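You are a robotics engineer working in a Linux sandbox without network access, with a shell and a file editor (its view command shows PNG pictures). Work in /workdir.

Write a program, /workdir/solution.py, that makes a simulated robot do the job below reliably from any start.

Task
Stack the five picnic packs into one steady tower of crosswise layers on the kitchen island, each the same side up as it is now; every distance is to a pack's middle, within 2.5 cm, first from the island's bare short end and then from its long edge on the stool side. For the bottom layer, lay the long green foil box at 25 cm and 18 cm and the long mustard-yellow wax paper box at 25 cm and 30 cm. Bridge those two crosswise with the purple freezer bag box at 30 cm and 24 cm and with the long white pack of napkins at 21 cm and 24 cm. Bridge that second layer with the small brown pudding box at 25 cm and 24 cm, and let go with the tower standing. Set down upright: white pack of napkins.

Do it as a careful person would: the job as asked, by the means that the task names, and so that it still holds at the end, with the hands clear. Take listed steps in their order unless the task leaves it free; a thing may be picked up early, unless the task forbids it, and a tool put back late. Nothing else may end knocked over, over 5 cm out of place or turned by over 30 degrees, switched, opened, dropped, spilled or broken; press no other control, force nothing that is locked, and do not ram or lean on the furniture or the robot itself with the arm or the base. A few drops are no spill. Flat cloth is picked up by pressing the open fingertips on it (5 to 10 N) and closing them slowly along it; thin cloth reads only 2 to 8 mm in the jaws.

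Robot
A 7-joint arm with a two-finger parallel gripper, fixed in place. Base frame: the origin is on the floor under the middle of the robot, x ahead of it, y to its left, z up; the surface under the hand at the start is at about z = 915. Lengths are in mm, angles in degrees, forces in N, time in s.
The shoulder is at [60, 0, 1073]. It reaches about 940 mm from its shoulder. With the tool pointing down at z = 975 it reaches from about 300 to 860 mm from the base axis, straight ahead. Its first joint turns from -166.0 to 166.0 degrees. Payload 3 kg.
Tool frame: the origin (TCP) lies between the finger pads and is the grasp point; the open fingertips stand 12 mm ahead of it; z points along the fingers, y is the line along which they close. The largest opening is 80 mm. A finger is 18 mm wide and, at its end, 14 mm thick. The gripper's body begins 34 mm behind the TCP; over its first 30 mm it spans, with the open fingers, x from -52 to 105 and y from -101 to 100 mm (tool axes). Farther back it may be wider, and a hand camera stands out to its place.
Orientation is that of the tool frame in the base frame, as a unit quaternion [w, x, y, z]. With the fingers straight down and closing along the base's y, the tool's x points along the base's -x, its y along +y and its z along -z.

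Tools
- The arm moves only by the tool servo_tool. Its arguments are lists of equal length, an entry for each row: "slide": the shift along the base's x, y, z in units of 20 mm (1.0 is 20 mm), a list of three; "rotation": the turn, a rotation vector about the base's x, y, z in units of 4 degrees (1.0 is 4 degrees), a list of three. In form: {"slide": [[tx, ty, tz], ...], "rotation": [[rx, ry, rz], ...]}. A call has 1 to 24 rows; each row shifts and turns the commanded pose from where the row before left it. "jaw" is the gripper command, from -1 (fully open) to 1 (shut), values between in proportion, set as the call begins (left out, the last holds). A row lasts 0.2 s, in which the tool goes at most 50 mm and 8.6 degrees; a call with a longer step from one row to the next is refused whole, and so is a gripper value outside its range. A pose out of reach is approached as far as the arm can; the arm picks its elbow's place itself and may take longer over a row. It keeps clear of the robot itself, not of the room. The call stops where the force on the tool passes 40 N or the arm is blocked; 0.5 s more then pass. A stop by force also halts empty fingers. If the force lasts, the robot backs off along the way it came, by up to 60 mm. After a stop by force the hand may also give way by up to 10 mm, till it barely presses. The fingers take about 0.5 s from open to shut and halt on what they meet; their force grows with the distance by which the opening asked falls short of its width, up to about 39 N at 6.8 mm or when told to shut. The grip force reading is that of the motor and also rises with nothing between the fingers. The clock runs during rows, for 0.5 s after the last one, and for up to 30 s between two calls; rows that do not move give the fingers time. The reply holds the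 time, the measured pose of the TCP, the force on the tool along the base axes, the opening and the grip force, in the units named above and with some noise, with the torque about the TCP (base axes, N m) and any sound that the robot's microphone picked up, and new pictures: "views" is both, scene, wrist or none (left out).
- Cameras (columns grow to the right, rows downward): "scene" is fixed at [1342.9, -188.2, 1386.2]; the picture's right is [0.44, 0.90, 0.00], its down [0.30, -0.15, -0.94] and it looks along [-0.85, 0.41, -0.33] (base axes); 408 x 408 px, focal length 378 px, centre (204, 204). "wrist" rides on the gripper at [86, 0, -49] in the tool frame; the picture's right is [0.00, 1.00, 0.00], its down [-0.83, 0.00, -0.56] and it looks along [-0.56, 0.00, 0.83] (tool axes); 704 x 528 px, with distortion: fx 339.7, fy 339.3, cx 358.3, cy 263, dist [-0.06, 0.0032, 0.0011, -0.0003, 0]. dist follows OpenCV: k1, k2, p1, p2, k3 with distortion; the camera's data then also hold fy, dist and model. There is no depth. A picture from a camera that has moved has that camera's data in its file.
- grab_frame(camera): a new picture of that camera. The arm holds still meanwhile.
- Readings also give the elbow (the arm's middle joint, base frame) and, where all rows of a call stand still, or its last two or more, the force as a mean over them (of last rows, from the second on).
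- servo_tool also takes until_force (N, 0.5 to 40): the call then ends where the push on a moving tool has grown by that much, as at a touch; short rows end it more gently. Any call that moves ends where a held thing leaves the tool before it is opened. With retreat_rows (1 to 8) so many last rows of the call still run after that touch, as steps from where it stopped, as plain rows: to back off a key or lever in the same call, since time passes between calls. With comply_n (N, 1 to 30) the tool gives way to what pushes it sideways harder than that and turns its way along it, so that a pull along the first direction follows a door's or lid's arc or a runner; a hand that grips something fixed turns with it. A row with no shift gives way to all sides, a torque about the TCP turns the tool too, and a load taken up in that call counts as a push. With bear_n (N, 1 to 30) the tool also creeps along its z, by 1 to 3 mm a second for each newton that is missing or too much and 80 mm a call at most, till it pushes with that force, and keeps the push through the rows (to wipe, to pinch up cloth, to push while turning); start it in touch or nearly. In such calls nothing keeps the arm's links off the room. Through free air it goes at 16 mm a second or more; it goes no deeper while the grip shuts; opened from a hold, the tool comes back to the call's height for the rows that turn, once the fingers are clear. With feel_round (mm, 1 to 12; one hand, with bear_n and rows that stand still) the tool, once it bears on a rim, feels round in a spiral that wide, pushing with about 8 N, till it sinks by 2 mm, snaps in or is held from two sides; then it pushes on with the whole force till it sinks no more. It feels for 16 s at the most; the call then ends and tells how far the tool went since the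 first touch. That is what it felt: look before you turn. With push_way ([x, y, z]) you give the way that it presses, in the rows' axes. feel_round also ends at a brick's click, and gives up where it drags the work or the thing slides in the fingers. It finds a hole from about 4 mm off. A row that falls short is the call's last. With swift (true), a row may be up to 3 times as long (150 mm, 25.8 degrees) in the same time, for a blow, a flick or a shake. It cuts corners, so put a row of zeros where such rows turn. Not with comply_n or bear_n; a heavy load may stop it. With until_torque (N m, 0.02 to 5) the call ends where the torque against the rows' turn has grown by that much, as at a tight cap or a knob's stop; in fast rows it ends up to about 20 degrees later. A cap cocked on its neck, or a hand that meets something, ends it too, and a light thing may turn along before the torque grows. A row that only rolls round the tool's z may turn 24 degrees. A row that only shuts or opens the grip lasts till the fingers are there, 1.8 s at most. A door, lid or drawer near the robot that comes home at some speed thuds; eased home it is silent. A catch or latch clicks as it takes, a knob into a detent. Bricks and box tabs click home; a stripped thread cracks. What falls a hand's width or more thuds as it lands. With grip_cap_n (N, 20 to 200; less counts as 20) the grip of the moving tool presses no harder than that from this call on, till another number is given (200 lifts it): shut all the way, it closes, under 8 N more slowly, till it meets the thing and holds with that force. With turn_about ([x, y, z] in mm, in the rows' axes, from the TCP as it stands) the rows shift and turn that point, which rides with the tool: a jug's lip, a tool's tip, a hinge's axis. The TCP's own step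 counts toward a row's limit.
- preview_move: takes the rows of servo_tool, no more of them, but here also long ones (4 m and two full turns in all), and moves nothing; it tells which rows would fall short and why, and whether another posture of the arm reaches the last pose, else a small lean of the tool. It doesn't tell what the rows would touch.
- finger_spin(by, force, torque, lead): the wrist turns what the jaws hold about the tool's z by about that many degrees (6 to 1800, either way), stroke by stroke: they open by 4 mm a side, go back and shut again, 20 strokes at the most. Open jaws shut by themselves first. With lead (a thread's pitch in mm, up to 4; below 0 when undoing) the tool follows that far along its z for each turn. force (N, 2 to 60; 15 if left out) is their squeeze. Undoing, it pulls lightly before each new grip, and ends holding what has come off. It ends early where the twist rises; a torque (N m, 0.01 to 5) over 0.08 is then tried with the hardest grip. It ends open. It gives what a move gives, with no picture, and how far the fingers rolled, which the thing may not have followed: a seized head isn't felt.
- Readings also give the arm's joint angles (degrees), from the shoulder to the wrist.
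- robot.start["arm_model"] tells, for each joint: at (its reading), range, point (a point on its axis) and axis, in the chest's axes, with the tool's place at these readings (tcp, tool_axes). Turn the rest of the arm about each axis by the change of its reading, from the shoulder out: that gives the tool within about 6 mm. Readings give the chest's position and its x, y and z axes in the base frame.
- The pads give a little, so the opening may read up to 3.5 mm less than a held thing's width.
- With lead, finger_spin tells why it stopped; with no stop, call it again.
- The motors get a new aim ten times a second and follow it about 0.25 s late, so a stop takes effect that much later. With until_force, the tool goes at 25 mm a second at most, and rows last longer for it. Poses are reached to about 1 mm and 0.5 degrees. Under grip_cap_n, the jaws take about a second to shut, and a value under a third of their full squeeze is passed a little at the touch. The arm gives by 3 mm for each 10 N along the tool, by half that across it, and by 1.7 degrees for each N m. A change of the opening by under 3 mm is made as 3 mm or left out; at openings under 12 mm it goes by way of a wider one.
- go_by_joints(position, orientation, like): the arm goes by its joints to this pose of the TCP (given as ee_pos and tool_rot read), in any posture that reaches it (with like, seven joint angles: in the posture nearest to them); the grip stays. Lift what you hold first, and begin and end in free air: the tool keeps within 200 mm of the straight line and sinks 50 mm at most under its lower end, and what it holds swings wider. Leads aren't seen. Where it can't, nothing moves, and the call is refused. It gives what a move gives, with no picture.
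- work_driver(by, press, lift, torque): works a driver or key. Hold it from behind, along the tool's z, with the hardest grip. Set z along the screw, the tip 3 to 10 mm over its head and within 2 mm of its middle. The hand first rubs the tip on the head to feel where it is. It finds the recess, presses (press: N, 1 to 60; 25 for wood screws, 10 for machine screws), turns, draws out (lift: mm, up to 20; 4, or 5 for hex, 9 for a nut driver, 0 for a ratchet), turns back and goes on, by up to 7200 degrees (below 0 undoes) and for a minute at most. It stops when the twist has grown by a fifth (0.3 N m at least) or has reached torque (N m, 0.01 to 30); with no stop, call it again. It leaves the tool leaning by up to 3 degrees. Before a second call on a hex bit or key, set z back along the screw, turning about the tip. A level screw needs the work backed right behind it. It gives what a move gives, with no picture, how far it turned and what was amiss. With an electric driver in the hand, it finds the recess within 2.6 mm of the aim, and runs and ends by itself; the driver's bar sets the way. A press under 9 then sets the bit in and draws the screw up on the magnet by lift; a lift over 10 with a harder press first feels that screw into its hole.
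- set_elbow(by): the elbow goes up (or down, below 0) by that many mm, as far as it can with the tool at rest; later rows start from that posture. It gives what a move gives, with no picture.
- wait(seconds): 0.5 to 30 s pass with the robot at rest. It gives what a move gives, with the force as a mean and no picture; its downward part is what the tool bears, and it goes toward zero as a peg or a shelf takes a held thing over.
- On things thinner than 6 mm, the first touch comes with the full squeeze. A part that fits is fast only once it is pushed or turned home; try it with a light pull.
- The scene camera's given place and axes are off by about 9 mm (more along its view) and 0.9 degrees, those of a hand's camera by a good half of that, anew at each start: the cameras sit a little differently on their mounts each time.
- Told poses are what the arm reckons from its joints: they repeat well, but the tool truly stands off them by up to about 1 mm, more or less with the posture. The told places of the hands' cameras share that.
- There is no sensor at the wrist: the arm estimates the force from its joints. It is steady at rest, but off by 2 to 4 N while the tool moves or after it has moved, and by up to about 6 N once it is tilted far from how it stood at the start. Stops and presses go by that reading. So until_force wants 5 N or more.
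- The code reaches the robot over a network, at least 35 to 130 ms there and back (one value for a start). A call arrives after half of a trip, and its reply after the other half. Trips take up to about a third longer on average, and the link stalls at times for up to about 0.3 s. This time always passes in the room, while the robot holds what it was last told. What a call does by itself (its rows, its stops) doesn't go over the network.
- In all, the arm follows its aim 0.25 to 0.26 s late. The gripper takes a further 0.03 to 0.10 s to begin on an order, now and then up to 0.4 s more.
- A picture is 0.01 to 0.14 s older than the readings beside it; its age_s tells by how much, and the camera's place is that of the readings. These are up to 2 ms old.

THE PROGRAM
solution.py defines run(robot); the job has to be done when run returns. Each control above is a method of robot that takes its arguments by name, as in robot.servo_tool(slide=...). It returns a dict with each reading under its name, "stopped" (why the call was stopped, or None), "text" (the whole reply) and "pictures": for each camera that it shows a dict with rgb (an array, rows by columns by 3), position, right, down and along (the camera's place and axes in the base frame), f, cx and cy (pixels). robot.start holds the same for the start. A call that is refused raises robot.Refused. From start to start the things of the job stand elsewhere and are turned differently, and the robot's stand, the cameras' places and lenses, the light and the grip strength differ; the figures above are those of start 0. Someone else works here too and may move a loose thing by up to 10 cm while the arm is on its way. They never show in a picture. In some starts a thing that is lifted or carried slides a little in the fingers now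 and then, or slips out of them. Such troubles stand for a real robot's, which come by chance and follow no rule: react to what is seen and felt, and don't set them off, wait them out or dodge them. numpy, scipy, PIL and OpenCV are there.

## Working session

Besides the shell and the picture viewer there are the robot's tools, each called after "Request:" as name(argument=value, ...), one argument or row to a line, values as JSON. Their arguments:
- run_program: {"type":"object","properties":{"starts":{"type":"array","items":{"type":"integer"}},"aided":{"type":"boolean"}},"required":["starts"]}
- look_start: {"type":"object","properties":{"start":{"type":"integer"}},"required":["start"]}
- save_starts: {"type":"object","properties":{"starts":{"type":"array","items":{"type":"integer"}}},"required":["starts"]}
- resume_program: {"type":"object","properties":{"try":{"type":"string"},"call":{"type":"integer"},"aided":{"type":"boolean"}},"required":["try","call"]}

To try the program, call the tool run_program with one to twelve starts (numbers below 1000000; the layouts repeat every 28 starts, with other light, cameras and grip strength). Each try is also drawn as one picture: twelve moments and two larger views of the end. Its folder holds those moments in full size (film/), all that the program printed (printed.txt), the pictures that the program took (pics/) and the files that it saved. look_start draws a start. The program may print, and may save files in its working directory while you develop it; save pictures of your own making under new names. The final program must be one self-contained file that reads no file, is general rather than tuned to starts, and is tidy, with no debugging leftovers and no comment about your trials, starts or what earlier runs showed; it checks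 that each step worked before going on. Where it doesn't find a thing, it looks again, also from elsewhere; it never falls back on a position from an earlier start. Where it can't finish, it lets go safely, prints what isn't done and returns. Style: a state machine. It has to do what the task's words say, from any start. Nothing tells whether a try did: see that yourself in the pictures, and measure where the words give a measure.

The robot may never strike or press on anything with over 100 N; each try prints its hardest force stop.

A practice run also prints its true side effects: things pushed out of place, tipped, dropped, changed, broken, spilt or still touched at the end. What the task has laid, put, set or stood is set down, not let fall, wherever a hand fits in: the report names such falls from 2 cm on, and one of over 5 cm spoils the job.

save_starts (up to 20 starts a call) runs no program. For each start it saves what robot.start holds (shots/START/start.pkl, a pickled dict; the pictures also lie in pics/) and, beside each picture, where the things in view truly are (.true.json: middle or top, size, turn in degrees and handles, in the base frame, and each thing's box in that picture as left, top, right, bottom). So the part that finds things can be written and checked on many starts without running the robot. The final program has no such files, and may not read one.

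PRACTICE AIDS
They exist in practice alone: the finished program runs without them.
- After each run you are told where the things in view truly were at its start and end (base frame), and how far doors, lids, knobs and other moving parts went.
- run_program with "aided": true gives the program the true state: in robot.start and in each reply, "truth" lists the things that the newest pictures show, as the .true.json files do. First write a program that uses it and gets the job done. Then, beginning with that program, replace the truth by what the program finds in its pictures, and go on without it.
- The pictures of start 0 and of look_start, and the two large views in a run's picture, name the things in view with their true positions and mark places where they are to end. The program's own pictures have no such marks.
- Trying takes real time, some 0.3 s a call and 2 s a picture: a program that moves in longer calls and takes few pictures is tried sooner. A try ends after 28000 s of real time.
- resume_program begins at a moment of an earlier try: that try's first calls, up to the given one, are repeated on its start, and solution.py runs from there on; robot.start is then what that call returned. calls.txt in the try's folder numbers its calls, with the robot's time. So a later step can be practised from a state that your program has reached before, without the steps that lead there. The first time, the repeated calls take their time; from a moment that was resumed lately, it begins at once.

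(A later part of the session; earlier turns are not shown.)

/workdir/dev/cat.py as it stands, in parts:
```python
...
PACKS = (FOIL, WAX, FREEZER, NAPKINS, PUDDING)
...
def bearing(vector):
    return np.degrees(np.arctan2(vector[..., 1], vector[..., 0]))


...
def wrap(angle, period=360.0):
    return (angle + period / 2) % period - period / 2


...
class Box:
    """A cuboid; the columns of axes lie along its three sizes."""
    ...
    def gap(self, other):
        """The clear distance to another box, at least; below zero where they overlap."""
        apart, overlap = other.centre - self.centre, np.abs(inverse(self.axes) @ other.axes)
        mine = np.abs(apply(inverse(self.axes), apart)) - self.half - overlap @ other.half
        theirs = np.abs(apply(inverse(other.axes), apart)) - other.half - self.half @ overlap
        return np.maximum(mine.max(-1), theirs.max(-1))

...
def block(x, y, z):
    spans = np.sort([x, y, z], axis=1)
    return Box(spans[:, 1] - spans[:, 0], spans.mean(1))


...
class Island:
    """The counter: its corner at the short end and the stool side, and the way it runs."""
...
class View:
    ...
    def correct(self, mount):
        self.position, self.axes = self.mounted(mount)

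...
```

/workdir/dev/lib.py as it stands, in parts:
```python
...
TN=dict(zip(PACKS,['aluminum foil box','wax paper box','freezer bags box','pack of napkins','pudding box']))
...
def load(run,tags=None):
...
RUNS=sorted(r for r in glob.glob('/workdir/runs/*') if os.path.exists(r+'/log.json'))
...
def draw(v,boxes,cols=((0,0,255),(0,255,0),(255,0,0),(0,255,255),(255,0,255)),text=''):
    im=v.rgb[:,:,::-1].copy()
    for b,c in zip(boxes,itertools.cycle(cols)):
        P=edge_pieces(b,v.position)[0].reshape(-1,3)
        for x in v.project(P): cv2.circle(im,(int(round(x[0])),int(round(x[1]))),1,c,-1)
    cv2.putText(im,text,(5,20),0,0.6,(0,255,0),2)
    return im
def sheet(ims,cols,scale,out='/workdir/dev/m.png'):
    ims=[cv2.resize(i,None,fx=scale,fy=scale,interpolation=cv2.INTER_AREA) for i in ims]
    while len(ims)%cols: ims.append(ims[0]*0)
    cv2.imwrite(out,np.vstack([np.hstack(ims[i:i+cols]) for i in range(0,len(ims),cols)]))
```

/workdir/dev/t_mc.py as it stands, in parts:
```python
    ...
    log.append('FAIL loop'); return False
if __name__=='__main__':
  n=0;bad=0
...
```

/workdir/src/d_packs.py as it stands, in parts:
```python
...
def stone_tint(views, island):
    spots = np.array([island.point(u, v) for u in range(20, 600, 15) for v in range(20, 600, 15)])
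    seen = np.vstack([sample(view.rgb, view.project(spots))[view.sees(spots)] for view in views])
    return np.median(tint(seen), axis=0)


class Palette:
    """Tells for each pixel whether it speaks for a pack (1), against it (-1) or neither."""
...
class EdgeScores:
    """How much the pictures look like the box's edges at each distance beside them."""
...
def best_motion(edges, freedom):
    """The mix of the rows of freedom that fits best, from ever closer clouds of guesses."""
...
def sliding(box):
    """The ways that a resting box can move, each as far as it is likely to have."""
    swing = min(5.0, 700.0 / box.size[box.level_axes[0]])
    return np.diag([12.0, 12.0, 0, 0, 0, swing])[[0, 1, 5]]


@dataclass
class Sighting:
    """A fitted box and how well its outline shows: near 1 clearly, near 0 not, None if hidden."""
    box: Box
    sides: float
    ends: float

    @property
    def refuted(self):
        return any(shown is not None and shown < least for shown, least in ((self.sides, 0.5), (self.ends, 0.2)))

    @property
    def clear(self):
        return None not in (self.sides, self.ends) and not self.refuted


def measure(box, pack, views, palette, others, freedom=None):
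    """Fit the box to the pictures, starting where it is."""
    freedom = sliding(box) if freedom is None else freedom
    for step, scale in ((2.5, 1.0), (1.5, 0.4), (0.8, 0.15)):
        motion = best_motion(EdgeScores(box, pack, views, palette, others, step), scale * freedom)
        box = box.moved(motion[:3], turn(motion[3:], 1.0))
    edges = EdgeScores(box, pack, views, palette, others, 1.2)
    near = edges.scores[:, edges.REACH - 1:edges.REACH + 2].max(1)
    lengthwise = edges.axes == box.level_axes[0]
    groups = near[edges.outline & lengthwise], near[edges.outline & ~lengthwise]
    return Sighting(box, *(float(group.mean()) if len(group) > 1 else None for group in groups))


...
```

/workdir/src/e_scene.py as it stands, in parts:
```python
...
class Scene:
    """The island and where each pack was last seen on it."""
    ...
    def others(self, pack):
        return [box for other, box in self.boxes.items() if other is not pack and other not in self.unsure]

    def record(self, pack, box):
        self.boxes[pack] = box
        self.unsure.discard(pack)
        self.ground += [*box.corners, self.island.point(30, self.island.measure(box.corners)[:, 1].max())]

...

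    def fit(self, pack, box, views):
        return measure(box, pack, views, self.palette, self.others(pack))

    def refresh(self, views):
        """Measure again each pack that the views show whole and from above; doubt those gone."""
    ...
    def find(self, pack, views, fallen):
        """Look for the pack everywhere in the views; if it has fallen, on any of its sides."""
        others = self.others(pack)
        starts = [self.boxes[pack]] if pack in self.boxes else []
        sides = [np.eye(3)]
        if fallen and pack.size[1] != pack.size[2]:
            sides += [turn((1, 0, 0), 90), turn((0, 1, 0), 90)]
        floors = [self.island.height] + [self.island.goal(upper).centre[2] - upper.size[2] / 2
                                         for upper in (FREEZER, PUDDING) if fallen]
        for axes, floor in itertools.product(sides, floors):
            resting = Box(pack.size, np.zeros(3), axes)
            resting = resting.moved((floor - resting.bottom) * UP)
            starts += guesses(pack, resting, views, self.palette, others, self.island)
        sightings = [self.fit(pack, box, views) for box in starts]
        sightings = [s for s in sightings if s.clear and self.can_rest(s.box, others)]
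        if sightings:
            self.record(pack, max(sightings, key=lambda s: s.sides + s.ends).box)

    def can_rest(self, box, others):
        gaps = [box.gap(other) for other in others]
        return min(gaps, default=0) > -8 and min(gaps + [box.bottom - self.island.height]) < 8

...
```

View /workdir/dev/m.png

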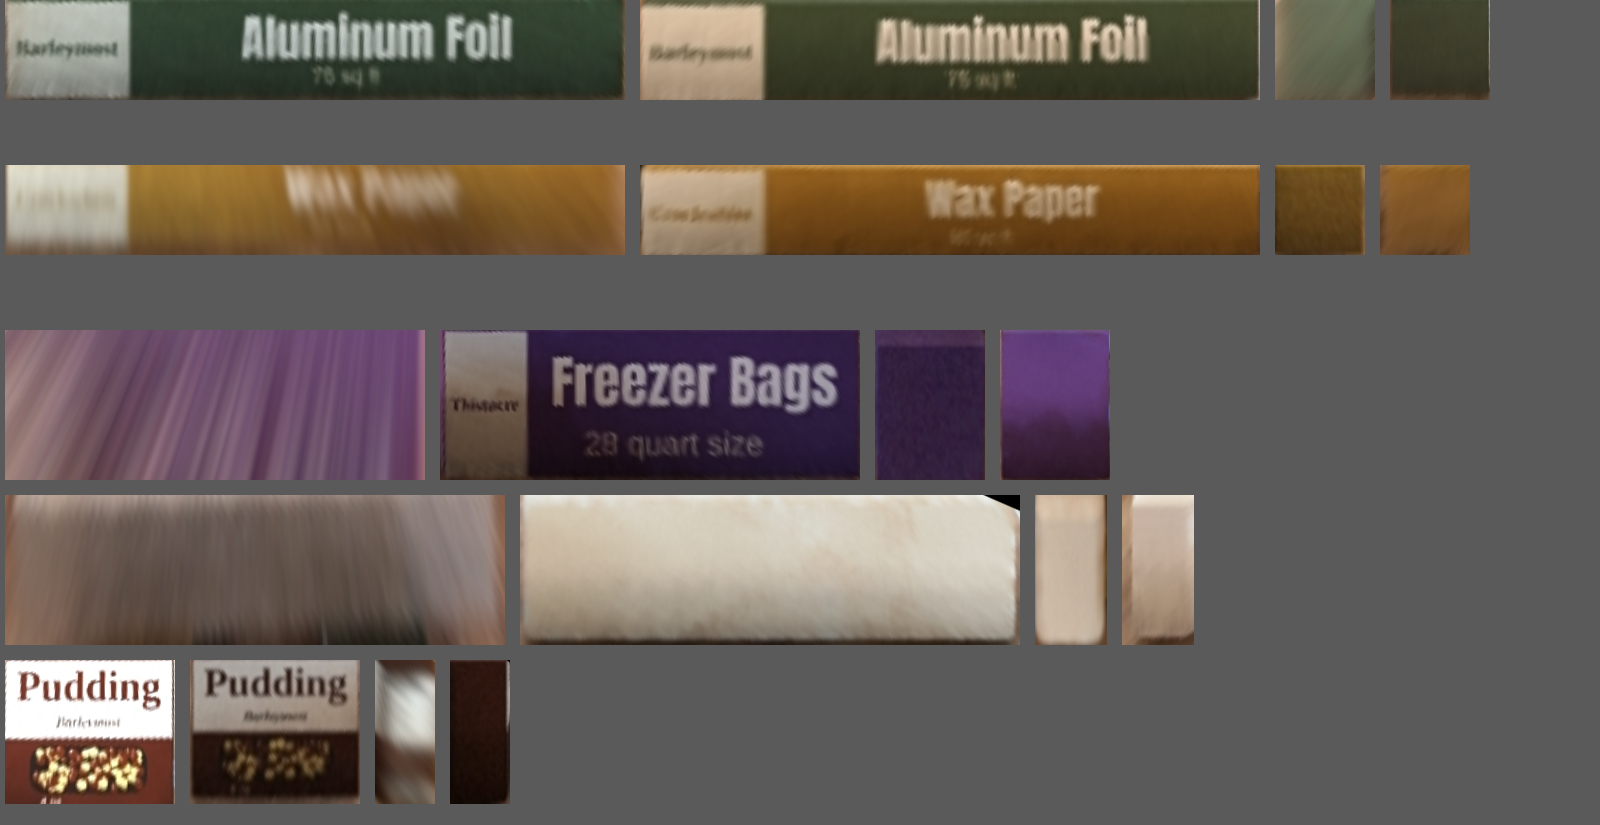

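```bash
cd /workdir/dev && cat > t_tumble.py <<'E'
from lib import *
def cases(keys):
    for run in RUNS:
        if not any(k in run for k in keys): continue
        V=load(run); c,h=json.load(open(run+'/island.json')); I=Island(np.array(c),h)
        for v in V: v.correct(np.array(V[-1].e['mount']))
        pal=Palette(stone_tint(V[:6],I)); prev=None
        for i,v in enumerate(V):
            if v.e['tag']=='search' and V[i-1].e['tag']!='search' and i+2<len(V):
                T=V[i+2].e['truth']; uns=[p for p in PACKS if v.e['boxes'][p.name][2]]
                if len(uns)!=1: continue
                p=uns[0]; key=(p,tuple(T[TN[p]]['centre']))
                if key==prev: continue
                prev=key
                sc=Scene(I,pal)
                for q in PACKS: sc.record(q,Box(q.size,v.e['boxes'][q.name][0],np.array(v.e['boxes'][q.name][1])))
                sc.unsure.add(p)
                yield os.path.basename(run),i,sc,p,V[i:i+3],T[TN[p]]
if __name__=='__main__':
  ims=[]
  for name,i,sc,p,views,t in cases(sys.argv[1:]):
    t0=time.time(); sc.refresh(views); sc.find(p,views,True); b=sc.boxes[p]
    s=sc.fit(p,b,views)
    tilt=np.degrees(np.arccos(np.clip(b.axes[2,2],-1,1)))
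    print(name,i,p.name[:7],'true tilt',t['tilt'],'| found' if p not in sc.unsure else '| MISSED',round(tilt,1),'err',((b.centre-t['centre'])@b.axes).round(1),'yaw',round(wrap(bearing(b.axes[:,0])-t['yaw'],180),1),'score',s.sides and round(s.sides,2),s.ends and round(s.ends,2),'cpu',round(time.time()-t0,1),flush=True)
    if t['tilt']>3 or tilt>3: ims.append(draw(views[1],[b],text=f'{name} {i}'))
  if ims: sheet(ims[:12],3,0.7)
E
cd .. && python - <<'E'
def sub(f,a,b,n=1):
    s=open(f).read(); assert s.count(a)>=1,(f,a); open(f,'w').write(s.replace(a,b,n))
sub('src/d_packs.py','''@dataclass
class Sighting:''','''def tumbling(box):
    """The same for a box that may have come to lean on something."""
    swings = np.radians(box.size[[1, 0, 0]] + box.size[[2, 2, 1]]) / 2
    return np.block([[np.diag([10.0, 10.0, 12.0]), np.zeros((3, 3))],
                     [np.zeros((3, 3)), (box.axes * 18 / swings).T]])


@dataclass
class Sighting:''')
sub('src/d_packs.py','''def measure(box, pack, views, palette, others, freedom=None):
    """Fit the box to the pictures, starting where it is."""
    freedom = sliding(box) if freedom is None else freedom
    for step, scale in ((2.5, 1.0), (1.5, 0.4), (0.8, 0.15)):
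        motion = best_motion(EdgeScores(box, pack, views, palette, others, step), scale * freedom)
''','''def measure(box, pack, views, palette, others, freedom):
    """Fit the box to the pictures, starting where it is."""
    for step, scale in ((2.5, 1.0), (1.5, 0.4), (0.8, 0.15)):
        motion = best_motion(EdgeScores(box, pack, views, palette, others, step), scale * freedom(box))
''')
sub('src/d_packs.py','''    @property
    def clear(self):''','''    @property
    def merit(self):
        return (self.sides or 0) + (self.ends or 0)

    @property
    def clear(self):''')
sub('src/e_scene.py','''    def fit(self, pack, box, views):
        return measure(box, pack, views, self.palette, self.others(pack))
''','''    def fit(self, pack, box, views, freedom=sliding):
        return measure(box, pack, views, self.palette, self.others(pack), freedom)
''')
sub('src/e_scene.py','''        sightings = [s for s in sightings if s.clear and self.can_rest(s.box, others)]
        if sightings:
            self.record(pack, max(sightings, key=lambda s: s.sides + s.ends).box)
''','''        leaning = sorted(sightings, key=lambda s: -s.merit)[:8] if fallen else []
        for count in (8, 4, 2):
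            leaning = sorted((self.fit(pack, s.box, views, tumbling) for s in leaning[:count]), key=lambda s: -s.merit)
        self.debug=sightings,leaning
        ranked = [(s.merit - doubt, s.box) for group, doubt in ((sightings, 0), (leaning, 0.2)) for s in group
                  if s.clear and self.can_rest(s.box, others)]
        if ranked:
            self.record(pack, max(ranked, key=lambda entry: entry[0])[1])
''')
E
cd dev; python t_tumble.py 012_ 011_start12
```

```text
011_start12 20 pack of true tilt 0 | found 0.0 err [1.4 1.6 0.5] yaw 0.2 score 1.03 1.12 cpu 6.0
011_start12 27 pudding true tilt 0 | found 0.0 err [-0.2  0.7  0. ] yaw -0.4 score 1.06 1.0 cpu 3.7
012_start1 16 freezer true tilt 0 | found 0.0 err [0.9 0.5 0.5] yaw 0.4 score 1.23 1.25 cpu 5.7
012_start1 23 pack of true tilt 2 | found 2.4 err [ 1.1  0.2 -4.1] yaw 0.5 score 1.3 1.26 cpu 6.0
012_start1 30 pudding true tilt 90 | found 90.0 err [-0.4  0.  -1.9] yaw -0.2 score 1.13 1.0 cpu 3.6
012_start10 14 freezer true tilt 2 | found 0.0 err [-0.5 -0.4  1. ] yaw -0.4 score 1.4 1.23 cpu 6.0
012_start10 21 pack of true tilt 0 | found 0.0 err [ 1.4 -0.1  0.5] yaw -0.0 score 1.15 1.17 cpu 6.2
012_start10 28 pudding true tilt 2 | found 0.0 err [0.6 1.2 1.5] yaw 0.8 score 1.14 1.0 cpu 4.2
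012_start11 14 freezer true tilt 2 | found 0.0 err [-0.2  0.1  0. ] yaw -0.6 score 1.4 1.15 cpu 5.5
012_start11 18 pack of true tilt 90 | found 90.0 err [-2.   0.  -1.5] yaw -0.2 score 0.96 0.96 cpu 6.0
012_start13 14 freezer true tilt 0 | found 0.0 err [2.  0.9 0.5] yaw 0.8 score 1.23 1.19 cpu 5.7
012_start13 25 pack of true tilt 38 | found 0.0 err [ 9.  15.4 13. ] yaw -1.4 score 0.5 0.36 cpu 6.1
012_start2 12 wax pap true tilt 0 | found 0.0 err [-0.3  0.5  0.5] yaw 0.5 score 1.2 1.21 cpu 3.7
012_start2 19 freezer true tilt 90 | found 90.0 err [ 1.5  0.5 -0.2] yaw -0.1 score 1.09 1.19 cpu 6.1
012_start3 20 pack of true tilt 16 | found 15.8 err [ 0.2 -1.5 -4.7] yaw 0.0 score 1.34 1.07 cpu 5.6
012_start4 20 pack of true tilt 0 | found 0.0 err [-2.2  0.9  0.5] yaw 0.4 score 1.14 0.87 cpu 5.8
012_start4 27 pudding true tilt 90 | found 90.0 err [ 0.1  0.  -0.4] yaw -0.6 score 0.95 0.83 cpu 3.6
012_start5 8 foil bo true tilt 0 | found 0.0 err [0.3 0.2 0. ] yaw 0.3 score 1.13 0.99 cpu 4.0
012_start5 21 pack of true tilt 13 | found 13.3 err [-1.5 -0.3 -4.3] yaw -0.2 score 1.19 1.24 cpu 7.7
012_start6 14 freezer true tilt 0 | found 0.0 err [-0.2 -0.3  0.5] yaw 0.2 score 1.28 1.29 cpu 6.7
012_start6 21 pack of true tilt 90 | found 90.0 err [-0.3  0.  -0.6] yaw -0.1 score 1.07 1.08 cpu 6.8
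012_start7 14 wax pap true tilt 0 | found 0.0 err [-1.1  1.5  0.5] yaw -0.2 score 1.2 1.23 cpu 3.5
012_start8 14 freezer true tilt 0 | found 0.0 err [ 1.3 -0.7  0.5] yaw 0.4 score 1.24 1.25 cpu 6.1
012_start9 14 freezer true tilt 0 | found 0.0 err [ 0.9 -1.1  0.5] yaw 0.6 score 1.26 1.26 cpu 6.2
012_start9 21 pack of true tilt 14 | found 14.4 err [-0.1 -1.  -4.1] yaw -0.4 score 1.21 1.11 cpu 6.1
012_start9 31 pudding true tilt 2 | found 2.1 err [ 1.3  0.7 -1.3] yaw 0.9 score 1.25 1.02 cpu 5.1
```

View /workdir/dev/m.png

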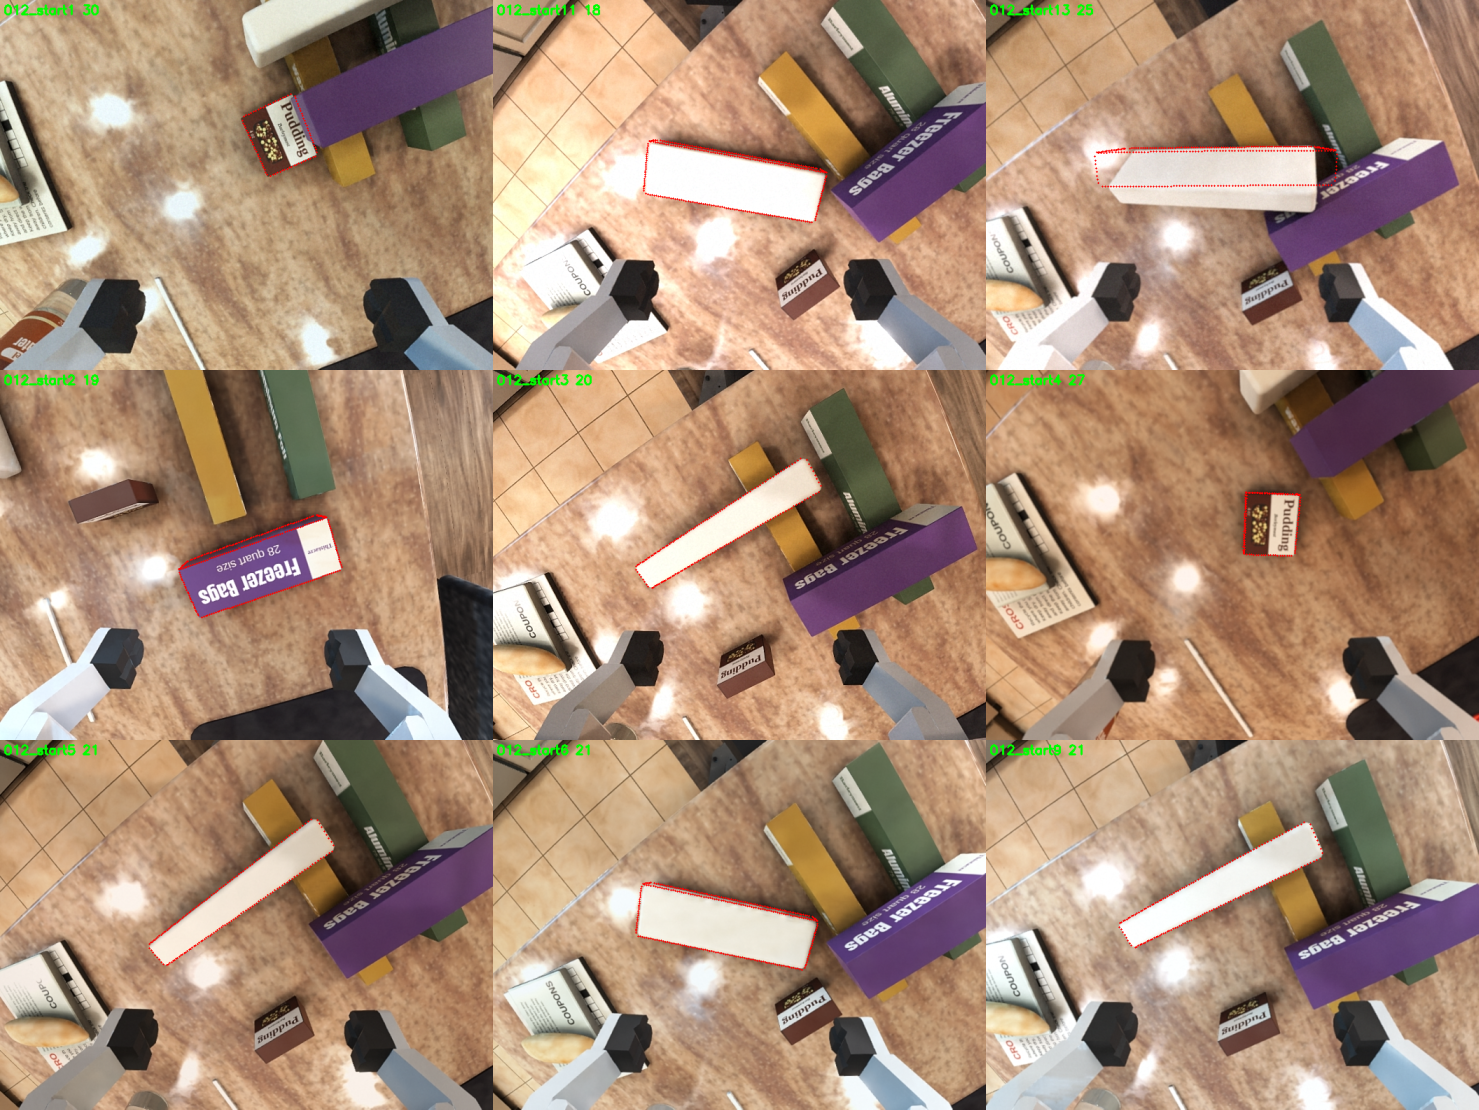

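```bash
cd /workdir/dev && cat > t_t2.py <<'E'
from t_tumble import *
for name,i,sc,p,views,t in cases(['012_start13']):
    if t['tilt']<3: continue
    sc.refresh(views); sc.find(p,views,True); print(t)
    for g in sc.debug:
        for s in sorted(g,key=lambda s:-s.merit)[:9]:
            b=s.box; print(round(s.sides or 0,2),round(s.ends or 0,2),(b.centre-t['centre']).round(),round(np.degrees(np.arccos(np.clip(b.axes[2,2],-1,1)))),'gaps',np.round([b.gap(o) for o in sc.others(p)]),round(b.bottom-915))
        print()
    sheet([draw(v,[s.box for s in sc.debug[1]]) for v in views],3,0.7)
E
python t_t2.py
```

```text
{'name': 'pack of napkins', 'centre': [293.0, 330.0, 988.0], 'size': [250.0, 36.0, 75.0], 'yaw': -29.0, 'tilt': 38, 'foot_top_z': [915.0, 1061.0]}
0.84 0.44 [ 1.  4. -6.] 90 gaps [ 38.   4. -15. 115.] 49
0.71 0.29 [ 1.  2. -6.] 90 gaps [ 42.   4. -22. 105.] 49
0.53 0.33 [-16.  -9.  13.] 0 gaps [ 31.   4.  15. 155.] 49
0.43 0.42 [ 16.  19. -36.] 0 gaps [ 67. -45. -20. 106.] 0
0.59 0.26 [380.   0. -55.] 90 gaps [480. 364. 377. 308.] 0
0.78 -0.03 [ 66. -57. 101.] 90 gaps [189.  72. 110. 215.] 49
0.2 0.51 [ -6. -12. -32.] 2 gaps [ 39. -41.  21. 156.] 0
0.38 0.31 [-1.  2. -6.] 90 gaps [ 34.   4.  -7. 124.] 49
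0.17 0.47 [ -6. -12. -36.] 0 gaps [ 40. -45.  21. 156.] 0

1.23 1.11 [ 2.  0. -2.] 33 gaps [ 38. -47.  -1. 133.] -2
1.22 1.11 [ 2.  1. -3.] 33 gaps [ 38. -47.  -1. 132.] -2
```

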